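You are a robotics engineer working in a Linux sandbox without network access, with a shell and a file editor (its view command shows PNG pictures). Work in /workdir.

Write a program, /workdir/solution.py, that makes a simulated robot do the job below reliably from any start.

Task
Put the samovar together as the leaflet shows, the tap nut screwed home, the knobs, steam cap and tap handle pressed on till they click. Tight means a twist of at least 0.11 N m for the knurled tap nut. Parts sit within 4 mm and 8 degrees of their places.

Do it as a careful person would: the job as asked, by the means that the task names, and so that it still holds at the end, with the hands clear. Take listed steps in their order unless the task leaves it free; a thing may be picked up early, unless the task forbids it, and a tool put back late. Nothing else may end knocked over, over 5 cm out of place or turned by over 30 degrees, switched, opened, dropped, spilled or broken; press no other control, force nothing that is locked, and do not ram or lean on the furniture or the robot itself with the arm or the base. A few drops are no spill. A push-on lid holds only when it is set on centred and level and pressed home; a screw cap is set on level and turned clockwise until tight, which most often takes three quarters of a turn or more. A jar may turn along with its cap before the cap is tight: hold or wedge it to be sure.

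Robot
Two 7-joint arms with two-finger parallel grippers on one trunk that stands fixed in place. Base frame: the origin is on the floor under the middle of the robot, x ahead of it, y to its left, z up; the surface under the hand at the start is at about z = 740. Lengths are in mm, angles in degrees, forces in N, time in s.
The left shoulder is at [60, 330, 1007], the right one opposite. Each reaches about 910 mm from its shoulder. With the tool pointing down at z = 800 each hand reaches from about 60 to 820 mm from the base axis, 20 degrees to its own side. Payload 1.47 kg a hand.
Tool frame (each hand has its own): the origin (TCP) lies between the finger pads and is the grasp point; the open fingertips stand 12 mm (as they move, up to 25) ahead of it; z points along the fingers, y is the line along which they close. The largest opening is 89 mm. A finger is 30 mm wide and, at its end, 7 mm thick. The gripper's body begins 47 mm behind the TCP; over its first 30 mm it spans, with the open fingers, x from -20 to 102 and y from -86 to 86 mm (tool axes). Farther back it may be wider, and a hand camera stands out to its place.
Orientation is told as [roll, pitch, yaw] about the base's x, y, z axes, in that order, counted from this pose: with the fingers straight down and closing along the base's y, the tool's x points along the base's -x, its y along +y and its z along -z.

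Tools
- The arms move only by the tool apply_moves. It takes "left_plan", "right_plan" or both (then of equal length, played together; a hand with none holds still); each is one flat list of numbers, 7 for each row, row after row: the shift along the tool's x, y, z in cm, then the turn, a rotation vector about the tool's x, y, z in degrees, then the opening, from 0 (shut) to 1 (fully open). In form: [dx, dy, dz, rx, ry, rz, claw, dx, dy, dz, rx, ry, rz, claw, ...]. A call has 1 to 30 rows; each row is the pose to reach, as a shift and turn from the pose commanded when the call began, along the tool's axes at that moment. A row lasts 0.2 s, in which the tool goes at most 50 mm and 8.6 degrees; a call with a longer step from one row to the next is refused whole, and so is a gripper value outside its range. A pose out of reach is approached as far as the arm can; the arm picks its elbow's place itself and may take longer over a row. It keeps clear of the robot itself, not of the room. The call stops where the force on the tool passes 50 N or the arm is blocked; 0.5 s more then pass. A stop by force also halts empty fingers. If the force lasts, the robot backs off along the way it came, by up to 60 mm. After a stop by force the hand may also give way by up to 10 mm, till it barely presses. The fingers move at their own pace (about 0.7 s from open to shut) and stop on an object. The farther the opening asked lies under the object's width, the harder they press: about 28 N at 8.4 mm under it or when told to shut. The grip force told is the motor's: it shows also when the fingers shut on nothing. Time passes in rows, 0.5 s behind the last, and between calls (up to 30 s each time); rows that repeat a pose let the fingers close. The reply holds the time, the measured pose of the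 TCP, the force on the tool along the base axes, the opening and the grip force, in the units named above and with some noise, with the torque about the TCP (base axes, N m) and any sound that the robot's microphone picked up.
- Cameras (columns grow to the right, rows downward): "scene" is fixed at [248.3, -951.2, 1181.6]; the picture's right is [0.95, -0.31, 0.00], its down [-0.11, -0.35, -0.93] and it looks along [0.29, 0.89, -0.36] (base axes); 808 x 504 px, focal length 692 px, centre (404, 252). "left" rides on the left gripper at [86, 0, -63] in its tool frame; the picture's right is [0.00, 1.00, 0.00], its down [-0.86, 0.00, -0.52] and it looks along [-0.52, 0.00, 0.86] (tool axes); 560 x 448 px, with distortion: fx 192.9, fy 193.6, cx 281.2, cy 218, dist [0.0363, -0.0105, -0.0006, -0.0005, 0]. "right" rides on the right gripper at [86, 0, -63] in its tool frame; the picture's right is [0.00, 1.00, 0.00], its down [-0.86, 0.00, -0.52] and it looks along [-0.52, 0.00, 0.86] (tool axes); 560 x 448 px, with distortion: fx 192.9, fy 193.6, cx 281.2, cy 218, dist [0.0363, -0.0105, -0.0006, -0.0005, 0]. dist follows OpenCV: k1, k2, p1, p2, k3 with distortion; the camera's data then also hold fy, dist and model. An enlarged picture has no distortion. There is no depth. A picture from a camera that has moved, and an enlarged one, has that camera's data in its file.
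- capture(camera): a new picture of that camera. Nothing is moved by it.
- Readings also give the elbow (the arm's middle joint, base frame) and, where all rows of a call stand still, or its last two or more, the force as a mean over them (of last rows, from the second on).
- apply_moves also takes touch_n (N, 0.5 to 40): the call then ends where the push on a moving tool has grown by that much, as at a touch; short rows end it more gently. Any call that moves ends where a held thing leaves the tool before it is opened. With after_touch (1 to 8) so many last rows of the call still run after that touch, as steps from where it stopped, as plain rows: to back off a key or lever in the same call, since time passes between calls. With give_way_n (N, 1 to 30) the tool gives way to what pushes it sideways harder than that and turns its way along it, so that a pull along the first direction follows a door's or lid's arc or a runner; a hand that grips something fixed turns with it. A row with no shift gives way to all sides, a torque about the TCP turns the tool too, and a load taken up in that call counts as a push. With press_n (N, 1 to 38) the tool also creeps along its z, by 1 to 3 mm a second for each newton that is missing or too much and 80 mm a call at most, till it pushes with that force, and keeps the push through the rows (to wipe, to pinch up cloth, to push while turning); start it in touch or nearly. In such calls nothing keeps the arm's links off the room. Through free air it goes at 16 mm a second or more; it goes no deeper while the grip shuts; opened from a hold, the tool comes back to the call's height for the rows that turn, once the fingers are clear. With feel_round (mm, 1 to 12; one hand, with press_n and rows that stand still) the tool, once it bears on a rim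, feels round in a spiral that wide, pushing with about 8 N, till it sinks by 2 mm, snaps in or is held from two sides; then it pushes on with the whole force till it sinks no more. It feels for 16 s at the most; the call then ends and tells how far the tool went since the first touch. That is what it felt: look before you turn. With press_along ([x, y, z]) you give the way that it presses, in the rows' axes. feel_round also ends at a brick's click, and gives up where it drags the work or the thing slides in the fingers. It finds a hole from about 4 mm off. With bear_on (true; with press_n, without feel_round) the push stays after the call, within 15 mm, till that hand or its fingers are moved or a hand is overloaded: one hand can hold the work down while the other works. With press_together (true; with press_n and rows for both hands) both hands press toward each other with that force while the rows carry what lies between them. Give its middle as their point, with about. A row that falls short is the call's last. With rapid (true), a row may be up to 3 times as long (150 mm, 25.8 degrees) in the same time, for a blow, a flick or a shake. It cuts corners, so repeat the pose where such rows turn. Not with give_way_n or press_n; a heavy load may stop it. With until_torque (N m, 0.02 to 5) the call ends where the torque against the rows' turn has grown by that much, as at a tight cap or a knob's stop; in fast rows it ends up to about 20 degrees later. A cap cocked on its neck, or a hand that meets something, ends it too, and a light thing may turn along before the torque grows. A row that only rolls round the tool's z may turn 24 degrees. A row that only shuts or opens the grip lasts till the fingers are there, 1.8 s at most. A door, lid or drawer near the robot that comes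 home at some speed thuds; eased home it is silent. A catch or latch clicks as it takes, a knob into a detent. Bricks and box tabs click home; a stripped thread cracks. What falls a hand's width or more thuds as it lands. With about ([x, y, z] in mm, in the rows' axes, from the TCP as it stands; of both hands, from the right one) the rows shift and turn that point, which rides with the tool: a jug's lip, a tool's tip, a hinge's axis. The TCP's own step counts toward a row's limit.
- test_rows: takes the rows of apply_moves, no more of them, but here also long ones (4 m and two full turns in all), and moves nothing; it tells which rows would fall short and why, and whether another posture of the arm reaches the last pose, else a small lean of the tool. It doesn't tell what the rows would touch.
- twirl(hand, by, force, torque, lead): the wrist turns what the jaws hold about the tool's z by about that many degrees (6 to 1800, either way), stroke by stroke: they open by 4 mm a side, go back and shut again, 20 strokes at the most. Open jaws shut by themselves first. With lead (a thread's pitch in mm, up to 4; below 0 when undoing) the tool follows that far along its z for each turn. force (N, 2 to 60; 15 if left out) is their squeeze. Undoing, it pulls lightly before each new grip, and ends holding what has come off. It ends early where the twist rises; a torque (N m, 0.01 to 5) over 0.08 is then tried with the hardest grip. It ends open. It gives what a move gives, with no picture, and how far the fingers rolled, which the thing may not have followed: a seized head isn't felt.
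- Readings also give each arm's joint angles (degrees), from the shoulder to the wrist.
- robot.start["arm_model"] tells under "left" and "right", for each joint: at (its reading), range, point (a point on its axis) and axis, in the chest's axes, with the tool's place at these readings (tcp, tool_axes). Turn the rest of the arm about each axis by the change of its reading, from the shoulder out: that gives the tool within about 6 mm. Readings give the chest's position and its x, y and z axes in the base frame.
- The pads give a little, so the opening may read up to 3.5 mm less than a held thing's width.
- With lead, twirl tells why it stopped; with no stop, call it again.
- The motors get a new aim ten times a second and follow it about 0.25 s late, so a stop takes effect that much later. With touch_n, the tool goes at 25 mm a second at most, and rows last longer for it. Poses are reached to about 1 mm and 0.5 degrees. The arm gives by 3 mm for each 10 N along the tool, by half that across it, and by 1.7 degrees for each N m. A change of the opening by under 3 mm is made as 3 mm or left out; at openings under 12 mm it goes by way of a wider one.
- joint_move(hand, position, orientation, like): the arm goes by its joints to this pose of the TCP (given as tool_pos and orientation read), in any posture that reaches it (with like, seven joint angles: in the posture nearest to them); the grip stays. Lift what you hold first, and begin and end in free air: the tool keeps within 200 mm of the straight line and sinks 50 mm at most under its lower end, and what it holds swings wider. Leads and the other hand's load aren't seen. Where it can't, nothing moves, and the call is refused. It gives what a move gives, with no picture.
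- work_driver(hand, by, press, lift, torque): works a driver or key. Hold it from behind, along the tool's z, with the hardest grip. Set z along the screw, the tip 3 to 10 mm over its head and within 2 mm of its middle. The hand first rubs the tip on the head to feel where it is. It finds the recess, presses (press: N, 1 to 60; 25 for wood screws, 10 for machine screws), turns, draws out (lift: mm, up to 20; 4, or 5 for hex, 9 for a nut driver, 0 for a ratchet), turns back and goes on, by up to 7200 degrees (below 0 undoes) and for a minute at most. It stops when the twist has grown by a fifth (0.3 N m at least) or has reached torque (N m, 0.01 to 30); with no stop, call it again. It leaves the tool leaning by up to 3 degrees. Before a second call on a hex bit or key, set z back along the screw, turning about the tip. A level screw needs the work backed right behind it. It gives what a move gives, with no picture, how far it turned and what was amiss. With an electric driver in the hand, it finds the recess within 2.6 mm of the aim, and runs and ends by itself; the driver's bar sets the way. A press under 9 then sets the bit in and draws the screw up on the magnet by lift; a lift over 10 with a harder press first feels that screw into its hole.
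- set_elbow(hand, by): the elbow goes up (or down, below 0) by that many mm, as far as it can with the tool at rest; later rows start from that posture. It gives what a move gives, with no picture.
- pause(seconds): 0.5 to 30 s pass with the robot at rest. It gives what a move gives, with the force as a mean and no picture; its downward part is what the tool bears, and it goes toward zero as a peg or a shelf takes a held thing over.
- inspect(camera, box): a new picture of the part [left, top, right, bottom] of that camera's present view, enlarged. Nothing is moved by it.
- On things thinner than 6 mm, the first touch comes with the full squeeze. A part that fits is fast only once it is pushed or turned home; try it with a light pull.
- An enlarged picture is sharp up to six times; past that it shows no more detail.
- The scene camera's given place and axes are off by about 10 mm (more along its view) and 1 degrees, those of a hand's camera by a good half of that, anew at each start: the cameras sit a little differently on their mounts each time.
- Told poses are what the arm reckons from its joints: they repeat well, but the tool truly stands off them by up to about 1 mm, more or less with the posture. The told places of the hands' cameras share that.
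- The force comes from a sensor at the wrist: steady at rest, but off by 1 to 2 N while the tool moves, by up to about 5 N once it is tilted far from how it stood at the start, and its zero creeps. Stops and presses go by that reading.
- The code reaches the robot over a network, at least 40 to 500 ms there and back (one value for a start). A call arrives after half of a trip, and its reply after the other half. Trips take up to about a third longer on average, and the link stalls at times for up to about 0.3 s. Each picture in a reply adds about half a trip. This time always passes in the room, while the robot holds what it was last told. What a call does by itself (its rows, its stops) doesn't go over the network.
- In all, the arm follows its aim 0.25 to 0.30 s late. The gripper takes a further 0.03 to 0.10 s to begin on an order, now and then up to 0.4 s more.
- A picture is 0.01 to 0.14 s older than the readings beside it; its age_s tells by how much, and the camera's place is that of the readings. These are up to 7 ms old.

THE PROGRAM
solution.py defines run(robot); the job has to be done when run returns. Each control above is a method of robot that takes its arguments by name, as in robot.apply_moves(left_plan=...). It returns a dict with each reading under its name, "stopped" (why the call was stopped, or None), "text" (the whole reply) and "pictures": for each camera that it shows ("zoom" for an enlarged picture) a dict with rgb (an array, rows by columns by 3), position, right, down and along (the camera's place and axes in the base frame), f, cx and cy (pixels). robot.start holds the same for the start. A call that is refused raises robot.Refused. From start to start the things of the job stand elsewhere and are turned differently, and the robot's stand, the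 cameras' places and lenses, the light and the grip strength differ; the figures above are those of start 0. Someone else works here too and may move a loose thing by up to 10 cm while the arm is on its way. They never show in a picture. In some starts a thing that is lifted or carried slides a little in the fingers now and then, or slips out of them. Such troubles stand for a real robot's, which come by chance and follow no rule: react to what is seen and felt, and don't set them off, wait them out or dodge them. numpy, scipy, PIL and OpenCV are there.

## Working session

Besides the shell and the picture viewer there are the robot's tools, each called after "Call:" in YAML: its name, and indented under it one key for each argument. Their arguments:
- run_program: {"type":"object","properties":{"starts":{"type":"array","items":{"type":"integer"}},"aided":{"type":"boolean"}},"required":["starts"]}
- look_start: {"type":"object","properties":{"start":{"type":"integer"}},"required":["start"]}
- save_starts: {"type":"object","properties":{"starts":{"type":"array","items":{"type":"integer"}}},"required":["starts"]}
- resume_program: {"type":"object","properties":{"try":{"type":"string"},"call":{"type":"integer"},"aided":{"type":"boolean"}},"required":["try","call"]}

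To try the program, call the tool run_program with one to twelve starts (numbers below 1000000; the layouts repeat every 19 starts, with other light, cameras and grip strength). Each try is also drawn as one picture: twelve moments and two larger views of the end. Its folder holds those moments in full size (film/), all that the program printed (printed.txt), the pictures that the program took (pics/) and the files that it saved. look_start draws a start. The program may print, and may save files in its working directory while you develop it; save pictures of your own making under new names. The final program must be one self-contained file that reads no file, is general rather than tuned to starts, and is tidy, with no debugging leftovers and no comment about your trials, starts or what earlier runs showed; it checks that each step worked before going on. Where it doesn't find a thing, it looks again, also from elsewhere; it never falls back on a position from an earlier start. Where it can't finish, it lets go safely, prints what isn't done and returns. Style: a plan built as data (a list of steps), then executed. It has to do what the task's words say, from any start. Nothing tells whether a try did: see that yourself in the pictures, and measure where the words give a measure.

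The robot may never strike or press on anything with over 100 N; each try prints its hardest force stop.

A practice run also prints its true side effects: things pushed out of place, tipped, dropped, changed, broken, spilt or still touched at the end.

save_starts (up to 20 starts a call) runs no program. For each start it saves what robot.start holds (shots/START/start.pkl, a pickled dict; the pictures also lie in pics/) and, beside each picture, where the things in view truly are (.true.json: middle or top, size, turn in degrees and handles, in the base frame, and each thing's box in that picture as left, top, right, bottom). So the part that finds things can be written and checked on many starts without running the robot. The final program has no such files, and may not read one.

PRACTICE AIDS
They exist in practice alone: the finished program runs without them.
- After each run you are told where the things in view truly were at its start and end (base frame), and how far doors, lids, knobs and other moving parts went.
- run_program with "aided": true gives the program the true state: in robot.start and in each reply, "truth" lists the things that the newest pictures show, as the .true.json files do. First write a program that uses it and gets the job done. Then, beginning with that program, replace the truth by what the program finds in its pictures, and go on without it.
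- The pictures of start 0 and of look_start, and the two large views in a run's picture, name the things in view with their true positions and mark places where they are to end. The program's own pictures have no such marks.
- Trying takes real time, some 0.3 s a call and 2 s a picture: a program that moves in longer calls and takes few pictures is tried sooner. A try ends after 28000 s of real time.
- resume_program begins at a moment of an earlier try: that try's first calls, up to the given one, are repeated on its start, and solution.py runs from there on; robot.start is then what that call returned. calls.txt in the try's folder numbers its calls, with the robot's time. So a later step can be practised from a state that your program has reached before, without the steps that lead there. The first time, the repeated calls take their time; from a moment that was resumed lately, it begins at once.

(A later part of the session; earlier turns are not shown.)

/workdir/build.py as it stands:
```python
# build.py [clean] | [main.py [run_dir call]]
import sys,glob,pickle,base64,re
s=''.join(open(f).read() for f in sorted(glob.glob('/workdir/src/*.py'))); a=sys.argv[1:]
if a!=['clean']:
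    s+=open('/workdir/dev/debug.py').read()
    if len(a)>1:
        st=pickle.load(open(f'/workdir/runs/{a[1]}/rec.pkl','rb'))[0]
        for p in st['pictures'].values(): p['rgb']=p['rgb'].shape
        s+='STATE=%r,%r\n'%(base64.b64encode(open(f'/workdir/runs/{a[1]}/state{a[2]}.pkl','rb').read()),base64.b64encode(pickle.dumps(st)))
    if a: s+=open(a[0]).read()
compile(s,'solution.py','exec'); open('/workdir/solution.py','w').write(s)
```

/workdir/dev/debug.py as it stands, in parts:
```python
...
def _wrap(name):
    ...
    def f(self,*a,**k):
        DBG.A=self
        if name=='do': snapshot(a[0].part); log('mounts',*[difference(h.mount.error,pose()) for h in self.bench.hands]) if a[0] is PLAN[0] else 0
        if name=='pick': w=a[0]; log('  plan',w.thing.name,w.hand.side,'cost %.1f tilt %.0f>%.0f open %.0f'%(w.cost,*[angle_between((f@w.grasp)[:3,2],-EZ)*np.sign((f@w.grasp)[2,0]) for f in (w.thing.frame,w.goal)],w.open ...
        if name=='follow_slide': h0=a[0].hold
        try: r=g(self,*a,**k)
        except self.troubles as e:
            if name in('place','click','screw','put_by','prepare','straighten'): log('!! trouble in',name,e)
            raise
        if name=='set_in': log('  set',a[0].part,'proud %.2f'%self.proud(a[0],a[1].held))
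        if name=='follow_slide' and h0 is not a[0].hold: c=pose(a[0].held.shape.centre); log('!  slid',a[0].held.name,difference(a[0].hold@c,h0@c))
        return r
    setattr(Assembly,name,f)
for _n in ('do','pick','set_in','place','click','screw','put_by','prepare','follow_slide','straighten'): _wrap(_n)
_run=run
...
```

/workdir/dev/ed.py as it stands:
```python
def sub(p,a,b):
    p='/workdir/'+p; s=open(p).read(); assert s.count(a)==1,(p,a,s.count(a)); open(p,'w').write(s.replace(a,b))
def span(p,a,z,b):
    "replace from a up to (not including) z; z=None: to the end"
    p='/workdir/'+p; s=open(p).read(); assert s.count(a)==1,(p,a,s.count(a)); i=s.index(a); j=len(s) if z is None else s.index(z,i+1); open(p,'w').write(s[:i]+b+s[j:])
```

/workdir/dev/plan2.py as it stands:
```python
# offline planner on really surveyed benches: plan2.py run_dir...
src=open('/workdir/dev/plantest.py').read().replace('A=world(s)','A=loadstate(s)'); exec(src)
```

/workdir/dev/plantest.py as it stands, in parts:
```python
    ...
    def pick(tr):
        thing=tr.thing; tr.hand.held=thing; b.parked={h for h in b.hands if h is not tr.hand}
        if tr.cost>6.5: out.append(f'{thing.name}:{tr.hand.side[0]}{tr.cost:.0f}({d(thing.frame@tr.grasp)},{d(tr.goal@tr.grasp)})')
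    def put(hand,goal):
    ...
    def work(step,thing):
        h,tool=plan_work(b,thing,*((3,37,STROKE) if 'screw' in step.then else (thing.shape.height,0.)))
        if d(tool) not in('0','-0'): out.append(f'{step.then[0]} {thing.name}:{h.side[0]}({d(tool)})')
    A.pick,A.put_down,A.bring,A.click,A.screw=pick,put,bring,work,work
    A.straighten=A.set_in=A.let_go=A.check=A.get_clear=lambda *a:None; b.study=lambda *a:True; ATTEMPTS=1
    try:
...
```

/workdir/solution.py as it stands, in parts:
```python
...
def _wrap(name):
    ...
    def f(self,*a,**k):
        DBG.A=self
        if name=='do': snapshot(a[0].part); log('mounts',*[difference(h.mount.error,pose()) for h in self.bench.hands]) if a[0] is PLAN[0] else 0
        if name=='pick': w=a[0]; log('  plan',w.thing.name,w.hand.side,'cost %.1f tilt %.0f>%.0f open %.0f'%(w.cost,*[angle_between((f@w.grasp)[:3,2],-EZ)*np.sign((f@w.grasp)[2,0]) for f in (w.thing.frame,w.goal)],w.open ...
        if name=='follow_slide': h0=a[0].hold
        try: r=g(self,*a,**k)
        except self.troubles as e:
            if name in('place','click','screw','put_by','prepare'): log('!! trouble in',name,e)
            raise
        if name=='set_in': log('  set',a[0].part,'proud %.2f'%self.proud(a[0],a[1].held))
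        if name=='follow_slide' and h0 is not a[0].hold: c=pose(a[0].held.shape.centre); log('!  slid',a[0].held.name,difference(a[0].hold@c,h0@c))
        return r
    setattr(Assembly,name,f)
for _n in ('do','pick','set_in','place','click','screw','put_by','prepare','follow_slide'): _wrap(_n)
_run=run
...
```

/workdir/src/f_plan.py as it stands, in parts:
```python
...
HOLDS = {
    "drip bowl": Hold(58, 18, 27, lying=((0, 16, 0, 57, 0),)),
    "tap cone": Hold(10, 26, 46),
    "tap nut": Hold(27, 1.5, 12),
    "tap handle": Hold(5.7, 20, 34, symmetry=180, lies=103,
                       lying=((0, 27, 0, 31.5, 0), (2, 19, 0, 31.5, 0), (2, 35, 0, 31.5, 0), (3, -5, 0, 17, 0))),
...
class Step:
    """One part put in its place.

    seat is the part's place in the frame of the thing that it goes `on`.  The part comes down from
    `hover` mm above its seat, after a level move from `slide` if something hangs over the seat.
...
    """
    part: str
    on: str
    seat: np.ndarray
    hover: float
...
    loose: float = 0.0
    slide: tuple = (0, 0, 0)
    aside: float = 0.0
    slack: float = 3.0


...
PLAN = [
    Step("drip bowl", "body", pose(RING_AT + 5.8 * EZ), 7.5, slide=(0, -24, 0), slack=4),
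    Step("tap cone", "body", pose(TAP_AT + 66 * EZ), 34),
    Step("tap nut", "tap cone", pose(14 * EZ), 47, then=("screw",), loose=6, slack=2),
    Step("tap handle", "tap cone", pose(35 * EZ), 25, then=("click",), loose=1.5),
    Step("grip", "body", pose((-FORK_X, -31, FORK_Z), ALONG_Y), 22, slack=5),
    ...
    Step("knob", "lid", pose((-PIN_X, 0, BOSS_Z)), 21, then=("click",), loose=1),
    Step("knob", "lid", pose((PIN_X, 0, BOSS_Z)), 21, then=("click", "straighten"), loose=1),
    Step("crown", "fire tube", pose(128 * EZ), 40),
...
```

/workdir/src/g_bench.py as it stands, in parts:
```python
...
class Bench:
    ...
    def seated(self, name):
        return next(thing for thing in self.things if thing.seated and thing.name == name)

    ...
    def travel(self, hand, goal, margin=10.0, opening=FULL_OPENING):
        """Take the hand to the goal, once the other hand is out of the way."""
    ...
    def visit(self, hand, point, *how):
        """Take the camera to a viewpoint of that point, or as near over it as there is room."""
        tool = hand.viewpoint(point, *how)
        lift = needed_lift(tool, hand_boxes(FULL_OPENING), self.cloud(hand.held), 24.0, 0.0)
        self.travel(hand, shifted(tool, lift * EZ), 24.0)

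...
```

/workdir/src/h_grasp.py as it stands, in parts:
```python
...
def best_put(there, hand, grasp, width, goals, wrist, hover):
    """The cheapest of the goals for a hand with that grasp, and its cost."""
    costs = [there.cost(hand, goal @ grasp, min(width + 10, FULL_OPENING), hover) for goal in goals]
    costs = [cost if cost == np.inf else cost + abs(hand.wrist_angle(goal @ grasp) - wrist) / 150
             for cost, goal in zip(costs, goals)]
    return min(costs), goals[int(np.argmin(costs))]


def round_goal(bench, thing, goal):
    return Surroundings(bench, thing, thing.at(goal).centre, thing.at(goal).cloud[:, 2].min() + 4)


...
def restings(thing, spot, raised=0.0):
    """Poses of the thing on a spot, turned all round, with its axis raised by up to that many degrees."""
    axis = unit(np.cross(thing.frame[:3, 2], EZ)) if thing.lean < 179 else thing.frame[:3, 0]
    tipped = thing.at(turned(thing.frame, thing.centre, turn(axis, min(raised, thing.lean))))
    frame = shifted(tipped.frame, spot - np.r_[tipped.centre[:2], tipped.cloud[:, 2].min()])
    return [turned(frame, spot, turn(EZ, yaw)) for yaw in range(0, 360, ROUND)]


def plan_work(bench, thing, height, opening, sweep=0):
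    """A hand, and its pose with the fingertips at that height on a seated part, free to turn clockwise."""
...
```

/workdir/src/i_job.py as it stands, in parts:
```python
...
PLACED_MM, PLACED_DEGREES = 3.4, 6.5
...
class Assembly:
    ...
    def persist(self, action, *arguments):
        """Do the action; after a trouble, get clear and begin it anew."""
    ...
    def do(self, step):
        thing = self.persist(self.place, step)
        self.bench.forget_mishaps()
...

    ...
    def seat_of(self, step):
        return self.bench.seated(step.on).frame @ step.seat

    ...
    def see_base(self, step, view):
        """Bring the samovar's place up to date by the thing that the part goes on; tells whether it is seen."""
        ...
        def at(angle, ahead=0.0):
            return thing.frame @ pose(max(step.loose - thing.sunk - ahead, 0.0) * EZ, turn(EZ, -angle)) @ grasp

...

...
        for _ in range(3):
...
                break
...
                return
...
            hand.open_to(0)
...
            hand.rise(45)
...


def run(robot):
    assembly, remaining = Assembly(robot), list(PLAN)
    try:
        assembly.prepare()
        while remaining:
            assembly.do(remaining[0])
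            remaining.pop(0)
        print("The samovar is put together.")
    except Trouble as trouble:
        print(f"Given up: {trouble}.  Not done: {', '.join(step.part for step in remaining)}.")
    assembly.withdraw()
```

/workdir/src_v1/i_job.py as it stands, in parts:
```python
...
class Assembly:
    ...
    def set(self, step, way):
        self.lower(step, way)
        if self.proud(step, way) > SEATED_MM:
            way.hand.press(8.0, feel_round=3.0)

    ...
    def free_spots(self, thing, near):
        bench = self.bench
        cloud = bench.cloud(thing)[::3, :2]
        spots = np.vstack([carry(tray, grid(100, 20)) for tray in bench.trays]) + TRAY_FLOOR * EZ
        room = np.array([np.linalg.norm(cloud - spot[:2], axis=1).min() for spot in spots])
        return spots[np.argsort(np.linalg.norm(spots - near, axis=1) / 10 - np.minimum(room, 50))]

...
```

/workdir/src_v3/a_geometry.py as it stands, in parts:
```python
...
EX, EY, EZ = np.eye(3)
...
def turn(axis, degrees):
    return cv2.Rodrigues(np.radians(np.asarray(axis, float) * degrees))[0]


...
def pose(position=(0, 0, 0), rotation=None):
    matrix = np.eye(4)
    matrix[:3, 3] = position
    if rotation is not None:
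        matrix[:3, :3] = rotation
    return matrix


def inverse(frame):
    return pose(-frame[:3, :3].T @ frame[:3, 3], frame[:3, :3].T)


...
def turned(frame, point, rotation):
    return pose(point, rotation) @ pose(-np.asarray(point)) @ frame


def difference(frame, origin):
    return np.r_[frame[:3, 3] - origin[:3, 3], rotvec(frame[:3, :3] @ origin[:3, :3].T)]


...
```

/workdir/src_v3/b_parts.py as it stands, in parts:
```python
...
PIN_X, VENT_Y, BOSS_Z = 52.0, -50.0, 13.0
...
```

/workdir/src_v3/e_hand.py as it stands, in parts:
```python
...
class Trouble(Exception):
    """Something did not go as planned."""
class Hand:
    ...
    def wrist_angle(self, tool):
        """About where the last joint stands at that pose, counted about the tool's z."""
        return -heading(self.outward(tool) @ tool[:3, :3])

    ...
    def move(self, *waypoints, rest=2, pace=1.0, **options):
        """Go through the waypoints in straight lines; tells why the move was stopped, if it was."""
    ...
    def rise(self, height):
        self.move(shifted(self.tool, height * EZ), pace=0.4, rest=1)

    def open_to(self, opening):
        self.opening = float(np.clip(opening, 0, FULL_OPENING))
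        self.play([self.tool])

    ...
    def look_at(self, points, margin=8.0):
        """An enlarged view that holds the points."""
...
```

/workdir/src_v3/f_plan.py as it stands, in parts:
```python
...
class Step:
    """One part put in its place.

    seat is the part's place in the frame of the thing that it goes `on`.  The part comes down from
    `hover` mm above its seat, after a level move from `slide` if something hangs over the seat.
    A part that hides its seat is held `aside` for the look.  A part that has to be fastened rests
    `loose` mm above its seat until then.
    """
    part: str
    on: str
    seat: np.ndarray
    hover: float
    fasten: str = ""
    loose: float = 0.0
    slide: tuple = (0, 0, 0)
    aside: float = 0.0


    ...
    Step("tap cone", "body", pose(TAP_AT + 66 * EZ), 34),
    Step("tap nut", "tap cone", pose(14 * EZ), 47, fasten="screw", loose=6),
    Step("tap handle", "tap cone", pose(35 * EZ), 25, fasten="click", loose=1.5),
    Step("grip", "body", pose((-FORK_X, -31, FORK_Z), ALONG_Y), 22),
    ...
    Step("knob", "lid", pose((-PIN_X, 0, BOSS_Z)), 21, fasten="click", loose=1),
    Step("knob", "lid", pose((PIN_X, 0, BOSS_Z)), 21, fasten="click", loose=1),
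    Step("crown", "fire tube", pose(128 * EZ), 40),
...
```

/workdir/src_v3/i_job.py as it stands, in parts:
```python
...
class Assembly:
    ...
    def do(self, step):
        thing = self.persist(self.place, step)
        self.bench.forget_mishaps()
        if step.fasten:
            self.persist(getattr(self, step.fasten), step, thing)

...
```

```bash
cd /workdir && export OMP_NUM_THREADS=1 && python3 - <<'E'
exec(open('dev/ed.py').read())
s=open('src/f_plan.py').read()
s=s.replace('    fasten: str = ""','    then: tuple = ()').replace('fasten="screw"','then=("screw",)').replace('pose((PIN_X, 0, BOSS_Z)), 21, fasten="click"','pose((PIN_X, 0, BOSS_Z)), 21, then=("click", "straighten")').replace('fasten="click"','then=("click",)')
open('src/f_plan.py','w').write(s)
span('src/f_plan.py','''    A part that hides its seat is held''','''    part: str''','''    A part that hides its seat is held `aside` for the look.  It comes to rest `loose` mm above its
    seat, and has gone in once it is within `slack` mm of that.  `then` names the work that follows.
    """
''')
sub('src/i_job.py','''        if step.fasten:
            self.persist(getattr(self, step.fasten), step, thing)''','''        for work in step.then:
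            self.persist(getattr(self, work), step, thing)''')
sub('src/i_job.py','''

def run(robot):''','''
    def straighten(self, step, _):
        """Turn the thing that the part went on back, if the work on it has turned it in its seat."""
        bench, base, hold = self.bench, self.bench.seated(step.on), HOLDS[step.on]
        its_step = next(earlier for earlier in PLAN if earlier.part == step.on)
        hand = next(hand for hand in bench.hands if hand not in bench.parked)
        for _ in range(3):
            bench.visit(hand, base.centre, 230, np.clip(hand.wrist_angle(hand.tool), -110, 110))
            if not self.see_base(step, hand.look_at(base.cloud)):
                break
            angle = difference(self.seat_of(its_step), base.frame)[5]
            if abs(angle) < PLACED_DEGREES / 2:
                return
            hand, tool = plan_work(bench, base, hold.low + 2, hold.width + 10)
            bench.travel(hand, tool, opening=hold.width + 10)
            hand.open_to(0)
            hand.move(turned(hand.tool, base.centre, turn(EZ, angle)), pace=0.3)
            hand.open_to(hold.width + 10)
            hand.rise(45)
        raise Trouble(f"the {base.name} is not seen to sit straight")


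def run(robot):''')
sub('dev/plantest.py',"step.fasten=='screw'","'screw' in step.then")
sub('dev/plantest.py',"{step.fasten}","{step.then[0]}")
sub('dev/plantest.py',"A.set_in=A.let_go","A.straighten=A.set_in=A.let_go")
sub('dev/plantest.py',"if tr.cost>4.5 or thing.name=='tap handle'","if tr.cost>6.5")
sub('dev/debug.py',"'put_by','prepare'): log","'put_by','prepare','straighten'): log")
sub('dev/debug.py',"'prepare','follow_slide'): _wrap","'prepare','follow_slide','straighten'): _wrap")
E
(timeout 550 python3 dev/plantest.py 0 1 2 3 4 5 6 7 8 9 15 16 > /tmp/p1.txt 2>&1 &) ; timeout 550 python3 dev/plantest.py 10 11 12 13 14 17 18 > /tmp/p2.txt 2>&1; sleep 5; cat /tmp/p1.txt /tmp/p2.txt | sed 's/tap handle/H/g; s/drip bowl/bowl/g' | cut -c1-300
```

```text
0 20s [560. -16.] 88 >132 >19 grip:r7(0,0) knob:l9(-10,-10)
1 31s [433. -37.] 172 >115 grip:r11(-18,-18) >177 knob:l8(18,18)
2 11s [490.  87.] 172 >49 >135
3 7s [563.  23.] 175 >138 >21 >72
4 31s [451. -99.] 179 >42 >323 grip:r7(-10,-10) >78
5 10s [463. 100.] 176 tap nut:l8(18,18) >183 >154
6 44s [451. -45.] -172 >65 grip:l8(10,10) >125
7 6s [528. -35.] 168 >115
8 46s [469.  -8.] 3 H:r8(0,0) >154 >23 >220 knob:r8(10,10)
9 8s [458.  26.] 102 >164 >49
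15 76s [464.  -1.] -179 >96 >97 grip:l9(10,10) >208
16 42s [403.  74.] 6 H:r8(0,0) >137 >20 >96 >108
10 15s [626.  53.] -180 >95 >145 >143 >154 basket:l8(10,10) >179 teapot lid:r7(18,18)
11 15s [604. -73.] 84 >207 >96 >165 grip:r7(0,15)
12 6s [582.  -6.] -172 >143
13 89s [409.  83.] -8 tap nut:r8(-10,-10) H:r8(0,0) >138 >18
14 220s [719.  64.] 179 >135 >141 >163 >182 grip:r7(0,15) >148 basket:l10(18,18) steam cap:r8(18,18) >252 click knob:l(-10) knob:r10(-25,-25) click knob:r(18) teapot:l8(18,18) >95 strainer:l10(25,25) >227 teapot lid:l8(25,25)
17 6s [516.  83.] -93 H:r7(-35,60) >184
18 34s [470. -28.] -178 >157 >149 knob:l12(10,10)
```

```bash
cd /workdir && cat > dev/droptest.py <<'E'

_bring,_straighten=Assembly.bring,Assembly.straighten
def main(robot):
    rng=np.random.default_rng(int(abs(sum(robot.start['left_tool_pos']))*10))
    todo=set(rng.choice(['drip bowl','tap cone','tap nut','fire tube','basket','steam cap','knob','crown','strainer','teapot lid'],4,replace=False).tolist()); print('test drops:',sorted(todo))
    def bring(self,step,hand,goal):
        if step.part not in todo: return _bring(self,step,hand,goal)
        todo.discard(step.part); b,t=self.bench,hand.held; best=(np.inf,None)
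        for spot in b.free_spots(t,(t.centre+b.body.centre)/2)[:3]:
            for a in (60,-60,45,-45):
                gs=restings(t.at(turned(t.frame,t.centre,turn(hand.tool[:3,1],a))),spot+90*EZ)
                c,g=best_put(round_goal(b,t,gs[0]),hand,inverse(hand.hold),hand.width,gs,hand.wrist_angle(hand.tool),20.)
                if c+3*(abs(a)<50)<best[0]: best=(c+3*(abs(a)<50),g)
        b.travel(hand,best[1]@inverse(hand.hold)); hand.held=None; t.astray=True; hand.open_to(89)
        raise Trouble(f"the {t.name} slipped (test)")
    def straighten(self,step,thing):
        if 'twisted' not in todo:
            todo.add('twisted'); self.seat_of=lambda s:Assembly.seat_of(self,s)@pose(rotation=turn(EZ,7))
            try: _straighten(self,step,thing)
            finally: del self.seat_of
        _straighten(self,step,thing)
    Assembly.bring,Assembly.straighten=bring,straighten
    _run(robot)
E
sed -i 's/            hand.open_to(hold.width + 10)\r//' src/i_job.py; python3 - <<'E'
exec(open('/workdir/dev/ed.py').read())
sub('src/i_job.py','''turn(EZ, angle)), pace=0.3)
''','''turn(EZ, angle)), pace=0.3)
            base.frame = turned(base.frame, base.centre, turn(EZ, angle))
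''')
E
python3 build.py dev/droptest.py; rm -rf runs/014_*/pics runs/015_*/pics
```

```text
(no output)
```

Call:
run_program:
  starts: [76,78,79,83,85,88,93,72]
  aided: true

```text
start 76: the program ran to its end; ended at 2215 s after 1044 calls; force stops 0; side effects: none; picture: runs/019_start76/film.png
truly, at the start (base frame, mm): samovar body middle [562.0, 38.0, 815.0], turned 178.0 degrees; copper drip bowl middle [542.0, -230.0, 757.0], turned -90.0 degrees; tap cone middle [509.0, -292.0, 767.0], turned 15.0 degrees; wooden handle grip middle [401.0, -180.0, 755.0], turned -120.0 degrees; wooden handle grip middle [415.0, -235.0, 754.0], turned -90.0 degrees; copper fire tube middle [557.0, 254.0, 814.0], turned -29.0 degrees; charcoal basket middle [635.0, -355.0, 782.0], turned 36.0 degrees; samovar lid middle [447.0, 395.0, 759.0], turned -91.0 degrees; samovar crown middle [406.0, 245.0, 765.0], turned -117.0 degrees; china teapot middle [623.0, 400.0, 779.0], turned 7.0 degrees; tea strainer middle [629.0, -274.0, 766.0], turned -177.0 degrees; china teapot lid middle [395.0, -329.0, 759.0], turned 94.0 degrees; knurled tap nut middle [477.0, -230.0, 750.0], turned -115.0 degrees; tap handle middle [483.0, -336.0, 751.0], turned 119.0 degrees; black lid knob middle [336.0, -327.0, 751.0], turned 75.0 degrees; black lid knob middle [427.0, -397.0, 755.0], turned 29.0 degrees
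truly, at the end (base frame, mm): samovar body middle [563.0, 39.0, 815.0], turned 178.0 degrees; copper drip bowl middle [567.0, 128.0, 759.0], turned -61.0 degrees; tap cone middle [565.0, 103.0, 829.0], turned 25.0 degrees; wooden handle grip middle [665.0, -21.0, 870.0], turned 178.0 degrees; wooden handle grip middle [458.0, -10.0, 870.0], turned -2.0 degrees; copper fire tube middle [562.0, -15.0, 862.0], turned 64.0 degrees; charcoal basket middle [563.0, -15.0, 908.0], turned 78.0 degrees; samovar lid middle [561.0, -15.0, 899.0], turned 177.0 degrees; samovar crown middle [562.0, -15.0, 941.0], turned -153.0 degrees; china teapot middle [562.0, -15.0, 987.0], turned 178.0 degrees; tea strainer middle [562.0, -15.0, 1008.0], turned -164.0 degrees; china teapot lid middle [562.0, -14.0, 1039.0], turned 131.0 degrees; knurled tap nut middle [565.0, 103.0, 826.0], turned 64.0 degrees; tap handle middle [565.0, 103.0, 863.0], turned 176.0 degrees; black lid knob middle [613.0, -18.0, 908.0], turned 148.0 degrees; black lid knob middle [509.0, -12.0, 908.0], turned 102.0 degrees
test drops: ['knob', 'steam cap', 'strainer', 'teapot lid']
Trouble: the left hand was stopped in row 1 (left hand): the force on the tool changed by as much as was asked; the commanded pose now lies on the row's line, as far along as the tool got
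Trouble: the steam cap slipped (test)
Trouble: the steam cap does not go into its place
Trouble: the knob slipped (test)
Trouble: the strainer slipped out of the fingers
Trouble: the samovar's body is not to be seen
Trouble: the samovar's body is not to be seen
Trouble: the teapot lid slipped (test)
The samovar is put together.

start 78: the program ran to its end; ended at 1328 s after 556 calls; force stops 0; side effects: none; picture: runs/019_start78/film.png
truly, at the start (base frame, mm): samovar body middle [437.0, 95.0, 815.0], turned -98.0 degrees; copper drip bowl middle [492.0, -180.0, 757.0], turned -90.0 degrees; tap cone middle [384.0, -251.0, 767.0], turned -170.0 degrees; wooden handle grip middle [264.0, -162.0, 749.0], turned 24.0 degrees; wooden handle grip middle [365.0, -185.0, 754.0], turned -90.0 degrees; copper fire tube middle [569.0, 302.0, 814.0], turned -89.0 degrees; charcoal basket middle [516.0, -116.0, 782.0], turned -157.0 degrees; samovar lid middle [410.0, 440.0, 759.0], turned -89.0 degrees; samovar crown middle [448.0, 300.0, 765.0], turned 7.0 degrees; china teapot middle [557.0, 431.0, 779.0], turned -89.0 degrees; tea strainer middle [555.0, -220.0, 766.0], turned -90.0 degrees; china teapot lid middle [527.0, -310.0, 759.0], turned 150.0 degrees; knurled tap nut middle [353.0, -326.0, 750.0], turned 34.0 degrees; tap handle middle [420.0, -355.0, 752.0], turned 24.0 degrees; black lid knob middle [417.0, -136.0, 755.0], turned 156.0 degrees; black lid knob middle [417.0, -241.0, 755.0], turned -19.0 degrees
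truly, at the end (base frame, mm): samovar body middle [437.0, 95.0, 815.0], turned -98.0 degrees; copper drip bowl middle [410.0, 19.0, 757.0], turned 63.0 degrees; tap cone middle [384.0, -251.0, 767.0], turned -170.0 degrees; wooden handle grip middle [264.0, -162.0, 749.0], turned 24.0 degrees; wooden handle grip middle [365.0, -185.0, 754.0], turned -90.0 degrees; copper fire tube middle [569.0, 302.0, 814.0], turned -89.0 degrees; charcoal basket middle [516.0, -116.0, 782.0], turned -157.0 degrees; samovar lid middle [410.0, 440.0, 759.0], turned -89.0 degrees; samovar crown middle [448.0, 300.0, 765.0], turned 7.0 degrees; china teapot middle [557.0, 431.0, 779.0], turned -89.0 degrees; tea strainer middle [555.0, -220.0, 766.0], turned -90.0 degrees; china teapot lid middle [527.0, -310.0, 759.0], turned 150.0 degrees; knurled tap nut middle [353.0, -326.0, 750.0], turned 34.0 degrees; tap handle middle [420.0, -355.0, 752.0], turned 24.0 degrees; black lid knob middle [417.0, -136.0, 755.0], turned 156.0 degrees; black lid knob middle [417.0, -241.0, 755.0], turned -19.0 degrees
test drops: ['crown', 'drip bowl', 'fire tube', 'steam cap']
Trouble: the drip bowl slipped (test)
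Trouble: no hand can take the drip bowl to its place
Trouble: the drip bowl is no longer where it was
Trouble: the drip bowl is no longer where it was
Trouble: the drip bowl is no longer where it was
Trouble: no hand can take the drip bowl to its place
Trouble: something is in the fingers' way at the drip bowl
Trouble: no hand can take the drip bowl to its place
Trouble: the drip bowl is no longer where it was
Trouble: the drip bowl is no longer where it was
Trouble: the drip bowl is no longer where it was
Trouble: the drip bowl is no longer where it was
Given up: the drip bowl is no longer where it was.  Not done: drip bowl, tap cone, tap nut, tap handle, grip, grip, fire tube, basket, lid, steam cap, knob, knob, crown, teapot, strainer, teapot lid.

start 79: the program ran to its end; ended at 2398 s after 824 calls; force stops 0; side effects: none; picture: runs/019_start79/film.png
truly, at the start (base frame, mm): samovar body middle [509.0, 28.0, 815.0], turned -95.0 degrees; copper drip bowl middle [538.0, -295.0, 757.0], turned -172.0 degrees; tap cone middle [570.0, -356.0, 767.0], turned 132.0 degrees; wooden handle grip middle [418.0, -183.0, 754.0], turned -89.0 degrees; wooden handle grip middle [419.0, -282.0, 753.0], turned -97.0 degrees; copper fire tube middle [556.0, 232.0, 814.0], turned 52.0 degrees; charcoal basket middle [608.0, -184.0, 782.0], turned -89.0 degrees; samovar lid middle [461.0, 395.0, 759.0], turned -93.0 degrees; samovar crown middle [457.0, 238.0, 765.0], turned 81.0 degrees; china teapot middle [623.0, 413.0, 779.0], turned 177.0 degrees; tea strainer middle [610.0, -269.0, 766.0], turned -89.0 degrees; china teapot lid middle [629.0, -387.0, 759.0], turned 5.0 degrees; knurled tap nut middle [434.0, -355.0, 750.0], turned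 -122.0 degrees; tap handle middle [450.0, -401.0, 751.0], turned -88.0 degrees; black lid knob middle [483.0, -181.0, 755.0], turned -89.0 degrees; black lid knob middle [502.0, -401.0, 755.0], turned 138.0 degrees
truly, at the end (base frame, mm): samovar body middle [509.0, 28.0, 815.0], turned -95.0 degrees; copper drip bowl middle [420.0, 37.0, 759.0], turned -69.0 degrees; tap cone middle [445.0, 34.0, 829.0], turned -125.0 degrees; wooden handle grip middle [575.0, 126.0, 870.0], turned -95.0 degrees; wooden handle grip middle [550.0, -79.0, 870.0], turned -95.0 degrees; copper fire tube middle [540.0, 53.0, 878.0], turned 19.0 degrees; charcoal basket middle [543.0, 71.0, 920.0], turned -6.0 degrees; samovar lid middle [543.0, 66.0, 908.0], turned -112.0 degrees; samovar crown middle [457.0, 238.0, 765.0], turned 81.0 degrees; china teapot middle [623.0, 413.0, 779.0], turned 177.0 degrees; tea strainer middle [610.0, -267.0, 766.0], turned -89.0 degrees; china teapot lid middle [629.0, -385.0, 759.0], turned 4.0 degrees; knurled tap nut middle [445.0, 34.0, 826.0], turned -64.0 degrees; tap handle middle [445.0, 34.0, 863.0], turned -96.0 degrees; black lid knob middle [484.0, -179.0, 755.0], turned -89.0 degrees; black lid knob middle [502.0, -399.0, 755.0], turned 138.0 degrees
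test drops: ['basket', 'steam cap', 'strainer', 'tap cone']
Trouble: the tap cone slipped (test)
Trouble: the basket slipped (test)
Trouble: the basket slipped out of the fingers
Trouble: the steam cap slipped (test)
Trouble: the steam cap does not sit in its place
Trouble: the fingers have a poor hold on the steam cap
Trouble: the steam cap slipped out of the fingers
Trouble: the samovar's body is not to be seen
Trouble: the samovar's body is not to be seen
Trouble: the samovar's body is not to be seen
Trouble: the samovar's body is not to be seen
Trouble: the samovar's body is not to be seen
Trouble: the samovar's body is not to be seen
Trouble: the samovar's body is not to be seen
Trouble: the samovar's body is not to be seen
Given up: the samovar's body is not to be seen.  Not done: steam cap, knob, knob, crown, teapot, strainer, teapot lid.

start 83: the program ran to its end; ended at 2341 s after 1196 calls; force stops 0; side effects: none; picture: runs/019_start83/film.png
truly, at the start (base frame, mm): samovar body middle [475.0, -24.0, 815.0], turned -102.0 degrees; copper drip bowl middle [478.0, -416.0, 757.0], turned 14.0 degrees; tap cone middle [501.0, -277.0, 767.0], turned -30.0 degrees; wooden handle grip middle [365.0, -230.0, 754.0], turned -90.0 degrees; wooden handle grip middle [466.0, -355.0, 753.0], turned 89.0 degrees; copper fire tube middle [575.0, 211.0, 814.0], turned 170.0 degrees; charcoal basket middle [555.0, -235.0, 782.0], turned -90.0 degrees; samovar lid middle [426.0, 342.0, 759.0], turned -87.0 degrees; samovar crown middle [383.0, 198.0, 765.0], turned -132.0 degrees; china teapot middle [573.0, 340.0, 779.0], turned -87.0 degrees; tea strainer middle [555.0, -320.0, 766.0], turned -90.0 degrees; china teapot lid middle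 [574.0, -414.0, 759.0], turned 180.0 degrees; knurled tap nut middle [343.0, -386.0, 750.0], turned 70.0 degrees; tap handle middle [354.0, -436.0, 751.0], turned 172.0 degrees; black lid knob middle [286.0, -383.0, 751.0], turned 166.0 degrees; black lid knob middle [405.0, -390.0, 755.0], turned 70.0 degrees
truly, at the end (base frame, mm): samovar body middle [474.0, -25.0, 815.0], turned -102.0 degrees; copper drip bowl middle [386.0, -7.0, 759.0], turned 79.0 degrees; tap cone middle [410.0, -12.0, 829.0], turned 69.0 degrees; wooden handle grip middle [507.0, -138.0, 870.0], turned -102.0 degrees; wooden handle grip middle [547.0, 66.0, 870.0], turned 79.0 degrees; copper fire tube middle [526.0, -36.0, 862.0], turned 123.0 degrees; charcoal basket middle [526.0, -36.0, 895.0], turned -70.0 degrees; samovar lid middle [527.0, -37.0, 899.0], turned -97.0 degrees; samovar crown middle [527.0, -37.0, 941.0], turned -99.0 degrees; china teapot middle [527.0, -38.0, 987.0], turned -101.0 degrees; tea strainer middle [527.0, -39.0, 1008.0], turned -59.0 degrees; china teapot lid middle [526.0, -39.0, 1039.0], turned -143.0 degrees; knurled tap nut middle [411.0, -11.0, 826.0], turned 128.0 degrees; tap handle middle [410.0, -12.0, 863.0], turned -103.0 degrees; black lid knob middle [520.0, -88.0, 908.0], turned -121.0 degrees; black lid knob middle [533.0, 15.0, 908.0], turned 75.0 degrees
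test drops: ['basket', 'crown', 'fire tube', 'tap cone']
Trouble: the tap cone slipped (test)
Trouble: the fire tube slipped (test)
Trouble: no hand can take the fire tube to its place
Trouble: no hand can take the fire tube to its place
Trouble: no hand can take the fire tube to its place
Trouble: no hand can take the fire tube to its place
Trouble: no hand can take the fire tube to its place
Trouble: no hand can take the fire tube to its place
Trouble: no hand can take the fire tube to its place
Trouble: no hand can take the fire tube to its place
Trouble: the basket slipped (test)
Trouble: the steam cap is no longer where it was
Trouble: the crown slipped (test)
The samovar is put together.

start 85: the program ran to its end; ended at 1327 s after 593 calls; force stops 0; side effects: none; picture: runs/019_start85/film.png
truly, at the start (base frame, mm): samovar body middle [447.0, 79.0, 815.0], turned -168.0 degrees; copper drip bowl middle [492.0, -180.0, 757.0], turned -90.0 degrees; tap cone middle [441.0, -223.0, 767.0], turned -172.0 degrees; wooden handle grip middle [365.0, -130.0, 754.0], turned -90.0 degrees; wooden handle grip middle [482.0, -325.0, 753.0], turned 160.0 degrees; copper fire tube middle [349.0, 285.0, 814.0], turned 150.0 degrees; charcoal basket middle [585.0, -136.0, 782.0], turned 152.0 degrees; samovar lid middle [398.0, 440.0, 759.0], turned -90.0 degrees; samovar crown middle [457.0, 298.0, 765.0], turned 75.0 degrees; china teapot middle [568.0, 477.0, 779.0], turned 155.0 degrees; tea strainer middle [574.0, -231.0, 766.0], turned -33.0 degrees; china teapot lid middle [580.0, -332.0, 759.0], turned -139.0 degrees; knurled tap nut middle [486.0, -260.0, 750.0], turned -128.0 degrees; tap handle middle [366.0, -350.0, 751.0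], turned -94.0 degrees; black lid knob middle [430.0, -130.0, 755.0], turned -90.0 degrees; black lid knob middle [412.0, -285.0, 755.0], turned 44.0 degrees
truly, at the end (base frame, mm): samovar body middle [447.0, 79.0, 815.0], turned -168.0 degrees; copper drip bowl middle [422.0, 194.0, 762.0], turned -8.0 degrees; tap cone middle [441.0, -223.0, 767.0], turned -172.0 degrees; wooden handle grip middle [365.0, -130.0, 754.0], turned -90.0 degrees; wooden handle grip middle [482.0, -325.0, 753.0], turned 160.0 degrees; copper fire tube middle [349.0, 285.0, 814.0], turned 150.0 degrees; charcoal basket middle [585.0, -136.0, 782.0], turned 152.0 degrees; samovar lid middle [398.0, 440.0, 759.0], turned -90.0 degrees; samovar crown middle [457.0, 298.0, 765.0], turned 75.0 degrees; china teapot middle [568.0, 477.0, 779.0], turned 155.0 degrees; tea strainer middle [574.0, -231.0, 766.0], turned -33.0 degrees; china teapot lid middle [580.0, -332.0, 759.0], turned -139.0 degrees; knurled tap nut middle [486.0, -260.0, 750.0], turned -128.0 degrees; tap handle middle [366.0, -350.0, 751.0], turned -94.0 degrees; black lid knob middle [430.0, -130.0, 755.0], turned -90.0 degrees; black lid knob middle [412.0, -285.0, 755.0], turned 44.0 degrees
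test drops: ['basket', 'crown', 'fire tube', 'teapot lid']
Trouble: the left hand was stopped in row 15 (left hand): the held thing left the tool; the commanded pose is now the measured one
Trouble: the drip bowl slipped out of the fingers
Trouble: the drip bowl is no longer where it was
Trouble: the drip bowl is no longer where it was
Trouble: the drip bowl is no longer where it was
Trouble: the drip bowl is no longer where it was
Trouble: the drip bowl is no longer where it was
Trouble: the drip bowl is no longer where it was
Trouble: the drip bowl is no longer where it was
Trouble: the drip bowl is no longer where it was
Trouble: the drip bowl is no longer where it was
Trouble: the drip bowl is no longer where it was
Given up: the drip bowl is no longer where it was.  Not done: drip bowl, tap cone, tap nut, tap handle, grip, grip, fire tube, basket, lid, steam cap, knob, knob, crown, teapot, strainer, teapot lid.

start 88: the program ran to its end; ended at 1981 s after 862 calls; force stops 0; side effects: none; picture: runs/019_start88/film.png
truly, at the start (base frame, mm): samovar body middle [529.0, -14.0, 815.0], turned -82.0 degrees; copper drip bowl middle [542.0, -280.0, 757.0], turned -90.0 degrees; tap cone middle [449.0, -357.0, 767.0], turned 52.0 degrees; wooden handle grip middle [389.0, -226.0, 753.0], turned -3.0 degrees; wooden handle grip middle [449.0, -275.0, 754.0], turned 100.0 degrees; copper fire tube middle [562.0, 202.0, 814.0], turned 113.0 degrees; charcoal basket middle [605.0, -235.0, 782.0], turned -90.0 degrees; samovar lid middle [467.0, 336.0, 759.0], turned -88.0 degrees; samovar crown middle [473.0, 201.0, 765.0], turned -88.0 degrees; china teapot middle [627.0, 362.0, 779.0], turned 4.0 degrees; tea strainer middle [605.0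, -320.0, 766.0], turned -90.0 degrees; china teapot lid middle [611.0, -428.0, 759.0], turned -2.0 degrees; knurled tap nut middle [392.0, -431.0, 750.0], turned 103.0 degrees; tap handle middle [449.0, -400.0, 751.0], turned -2.0 degrees; black lid knob middle [336.0, -314.0, 751.0], turned -167.0 degrees; black lid knob middle [538.0, -409.0, 755.0], turned -60.0 degrees
truly, at the end (base frame, mm): samovar body middle [527.0, -14.0, 815.0], turned -81.0 degrees; copper drip bowl middle [439.0, -29.0, 759.0], turned -111.0 degrees; tap cone middle [463.0, -24.0, 829.0], turned 113.0 degrees; wooden handle grip middle [563.0, 96.0, 870.0], turned 98.0 degrees; wooden handle grip middle [595.0, -110.0, 870.0], turned 98.0 degrees; copper fire tube middle [480.0, 69.0, 765.0], turned 175.0 degrees; charcoal basket middle [605.0, -235.0, 782.0], turned -90.0 degrees; samovar lid middle [467.0, 336.0, 759.0], turned -88.0 degrees; samovar crown middle [575.0, 264.0, 765.0], turned -73.0 degrees; china teapot middle [627.0, 362.0, 779.0], turned 4.0 degrees; tea strainer middle [605.0, -320.0, 766.0], turned -90.0 degrees; china teapot lid middle [611.0, -428.0, 759.0], turned -3.0 degrees; knurled tap nut middle [463.0, -24.0, 826.0], turned 153.0 degrees; tap handle middle [463.0, -24.0, 863.0], turned 99.0 degrees; black lid knob middle [336.0, -314.0, 751.0], turned -167.0 degrees; black lid knob middle [538.0, -409.0, 755.0], turned -60.0 degrees
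test drops: ['basket', 'drip bowl', 'fire tube', 'tap cone']
Trouble: the drip bowl slipped (test)
Trouble: the tap cone slipped (test)
Trouble: the fire tube slipped (test)
Trouble: no hand can take the fire tube to its place
Trouble: no hand can take the fire tube to its place
Trouble: no hand can take the fire tube to its place
Trouble: no hand can take the fire tube to its place
Trouble: no hand can take the fire tube to its place
Trouble: no hand can take the fire tube to its place
Trouble: no hand can take the fire tube to its place
Trouble: no hand can take the fire tube to its place
Trouble: no hand can take the fire tube to its place
Trouble: no hand can take the fire tube to its place
Trouble: no hand can take the fire tube to its place
Given up: no hand can take the fire tube to its place.  Not done: fire tube, basket, lid, steam cap, knob, knob, crown, teapot, strainer, teapot lid.

start 93: the program ran to its end; ended at 1514 s after 704 calls; force stops 0; side effects: none; picture: runs/019_start93/film.png
truly, at the start (base frame, mm): samovar body middle [513.0, 29.0, 815.0], turned -3.0 degrees; copper drip bowl middle [492.0, -230.0, 757.0], turned -90.0 degrees; tap cone middle [345.0, -319.0, 767.0], turned 12.0 degrees; wooden handle grip middle [365.0, -180.0, 754.0], turned -90.0 degrees; wooden handle grip middle [408.0, -235.0, 753.0], turned 105.0 degrees; copper fire tube middle [509.0, 277.0, 814.0], turned -86.0 degrees; charcoal basket middle [568.0, -205.0, 782.0], turned 114.0 degrees; samovar lid middle [396.0, 409.0, 759.0], turned -84.0 degrees; samovar crown middle [362.0, 259.0, 765.0], turned -163.0 degrees; china teapot middle [544.0, 395.0, 779.0], turned -85.0 degrees; tea strainer middle [555.0, -270.0, 766.0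], turned -90.0 degrees; china teapot lid middle [555.0, -360.0, 759.0], turned -90.0 degrees; knurled tap nut middle [387.0, -369.0, 750.0], turned 85.0 degrees; tap handle middle [457.0, -381.0, 751.0], turned 43.0 degrees; black lid knob middle [327.0, -357.0, 755.0], turned -146.0 degrees; black lid knob middle [465.0, -314.0, 755.0], turned -83.0 degrees
truly, at the end (base frame, mm): samovar body middle [513.0, 28.0, 815.0], turned -3.0 degrees; copper drip bowl middle [507.0, -60.0, 759.0], turned -141.0 degrees; tap cone middle [509.0, -36.0, 829.0], turned 20.0 degrees; wooden handle grip middle [412.0, 89.0, 870.0], turned -4.0 degrees; wooden handle grip middle [620.0, 77.0, 870.0], turned 176.0 degrees; copper fire tube middle [516.0, 82.0, 862.0], turned -114.0 degrees; charcoal basket middle [516.0, 82.0, 908.0], turned 156.0 degrees; samovar lid middle [515.0, 81.0, 899.0], turned -4.0 degrees; samovar crown middle [516.0, 82.0, 941.0], turned -180.0 degrees; china teapot middle [517.0, 82.0, 987.0], turned -3.0 degrees; tea strainer middle [517.0, 82.0, 1008.0], turned -27.0 degrees; china teapot lid middle [517.0, 83.0, 1039.0], turned -37.0 degrees; knurled tap nut middle [509.0, -36.0, 826.0], turned 112.0 degrees; tap handle middle [509.0, -36.0, 863.0], turned -4.0 degrees; black lid knob middle [567.0, 78.0, 908.0], turned 14.0 degrees; black lid knob middle [463.0, 85.0, 908.0], turned -40.0 degrees
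test drops: ['basket', 'strainer', 'tap cone', 'teapot lid']
Trouble: the tap cone slipped (test)
Trouble: the basket slipped (test)
Trouble: the strainer slipped (test)
Trouble: the teapot lid slipped (test)
The samovar is put together.

start 72: the program ran to its end; ended at 3577 s after 1528 calls; force stops 0; side effects: none; picture: runs/019_start72/film.png
truly, at the start (base frame, mm): samovar body middle [410.0, -2.0, 815.0], turned -89.0 degrees; copper drip bowl middle [442.0, -230.0, 757.0], turned -90.0 degrees; tap cone middle [432.0, -399.0, 767.0], turned 97.0 degrees; wooden handle grip middle [241.0, -193.0, 749.0], turned -30.0 degrees; wooden handle grip middle [315.0, -235.0, 754.0], turned -90.0 degrees; copper fire tube middle [537.0, 252.0, 814.0], turned 64.0 degrees; charcoal basket middle [505.0, -185.0, 782.0], turned -90.0 degrees; samovar lid middle [359.0, 426.0, 759.0], turned 55.0 degrees; samovar crown middle [329.0, 252.0, 765.0], turned 68.0 degrees; china teapot middle [507.0, 388.0, 779.0], turned -93.0 degrees; tea strainer middle [505.0, -270.0, 766.0], turned -90.0 degrees; china teapot lid middle [505.0, -360.0, 759.0], turned -90.0 degrees; knurled tap nut middle [310.0, -349.0, 750.0], turned -5.0 degrees; tap handle middle [445.0, -325.0, 751.0], turned 156.0 degrees; black lid knob middle [374.0, -198.0, 755.0], turned -64.0 degrees; black lid knob middle [306.0, -275.0, 755.0], turned 162.0 degrees
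truly, at the end (base frame, mm): samovar body middle [410.0, -1.0, 815.0], turned -89.0 degrees; copper drip bowl middle [321.0, -3.0, 760.0], turned 73.0 degrees; tap cone middle [345.0, -3.0, 829.0], turned 163.0 degrees; wooden handle grip middle [463.0, 104.0, 870.0], turned 91.0 degrees; wooden handle grip middle [468.0, -104.0, 870.0], turned -89.0 degrees; copper fire tube middle [463.0, 0.0, 862.0], turned 32.0 degrees; charcoal basket middle [464.0, 0.0, 908.0], turned -126.0 degrees; samovar lid middle [464.0, -1.0, 899.0], turned -89.0 degrees; samovar crown middle [329.0, 252.0, 765.0], turned 68.0 degrees; china teapot middle [507.0, 388.0, 779.0], turned -93.0 degrees; tea strainer middle [351.0, 105.0, 762.0], turned -45.0 degrees; china teapot lid middle [565.0, -290.0, 760.0], turned -101.0 degrees; knurled tap nut middle [346.0, -2.0, 826.0], turned 15.0 degrees; tap handle middle [345.0, -3.0, 863.0], turned -88.0 degrees; black lid knob middle [464.0, 51.0, 908.0], turned 94.0 degrees; black lid knob middle [610.0, -208.0, 750.0], turned -53.0 degrees
test drops: ['basket', 'steam cap', 'tap cone', 'teapot lid']
Trouble: the tap cone slipped (test)
Trouble: the basket is no longer where it was
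Trouble: something is in the fingers' way at the basket
Trouble: the basket slipped (test)
Trouble: the steam cap is no longer where it was
Trouble: the steam cap slipped (test)
Trouble: the knob is no longer where it was
Trouble: the knob is no longer where it was
Trouble: something is in the fingers' way at the knob
Trouble: something is in the fingers' way at the knob
Trouble: no hand can take the knob to its place
Trouble: something is in the fingers' way at the knob
Trouble: something is in the fingers' way at the knob
Trouble: no hand can take the knob to its place
Trouble: something is in the fingers' way at the knob
Trouble: something is in the fingers' way at the knob
Trouble: no hand can take the knob to its place
Trouble: something is in the fingers' way at the knob
Trouble: something is in the fingers' way at the knob
Given up: something is in the fingers' way at the knob.  Not done: knob, crown, teapot, strainer, teapot lid.
```

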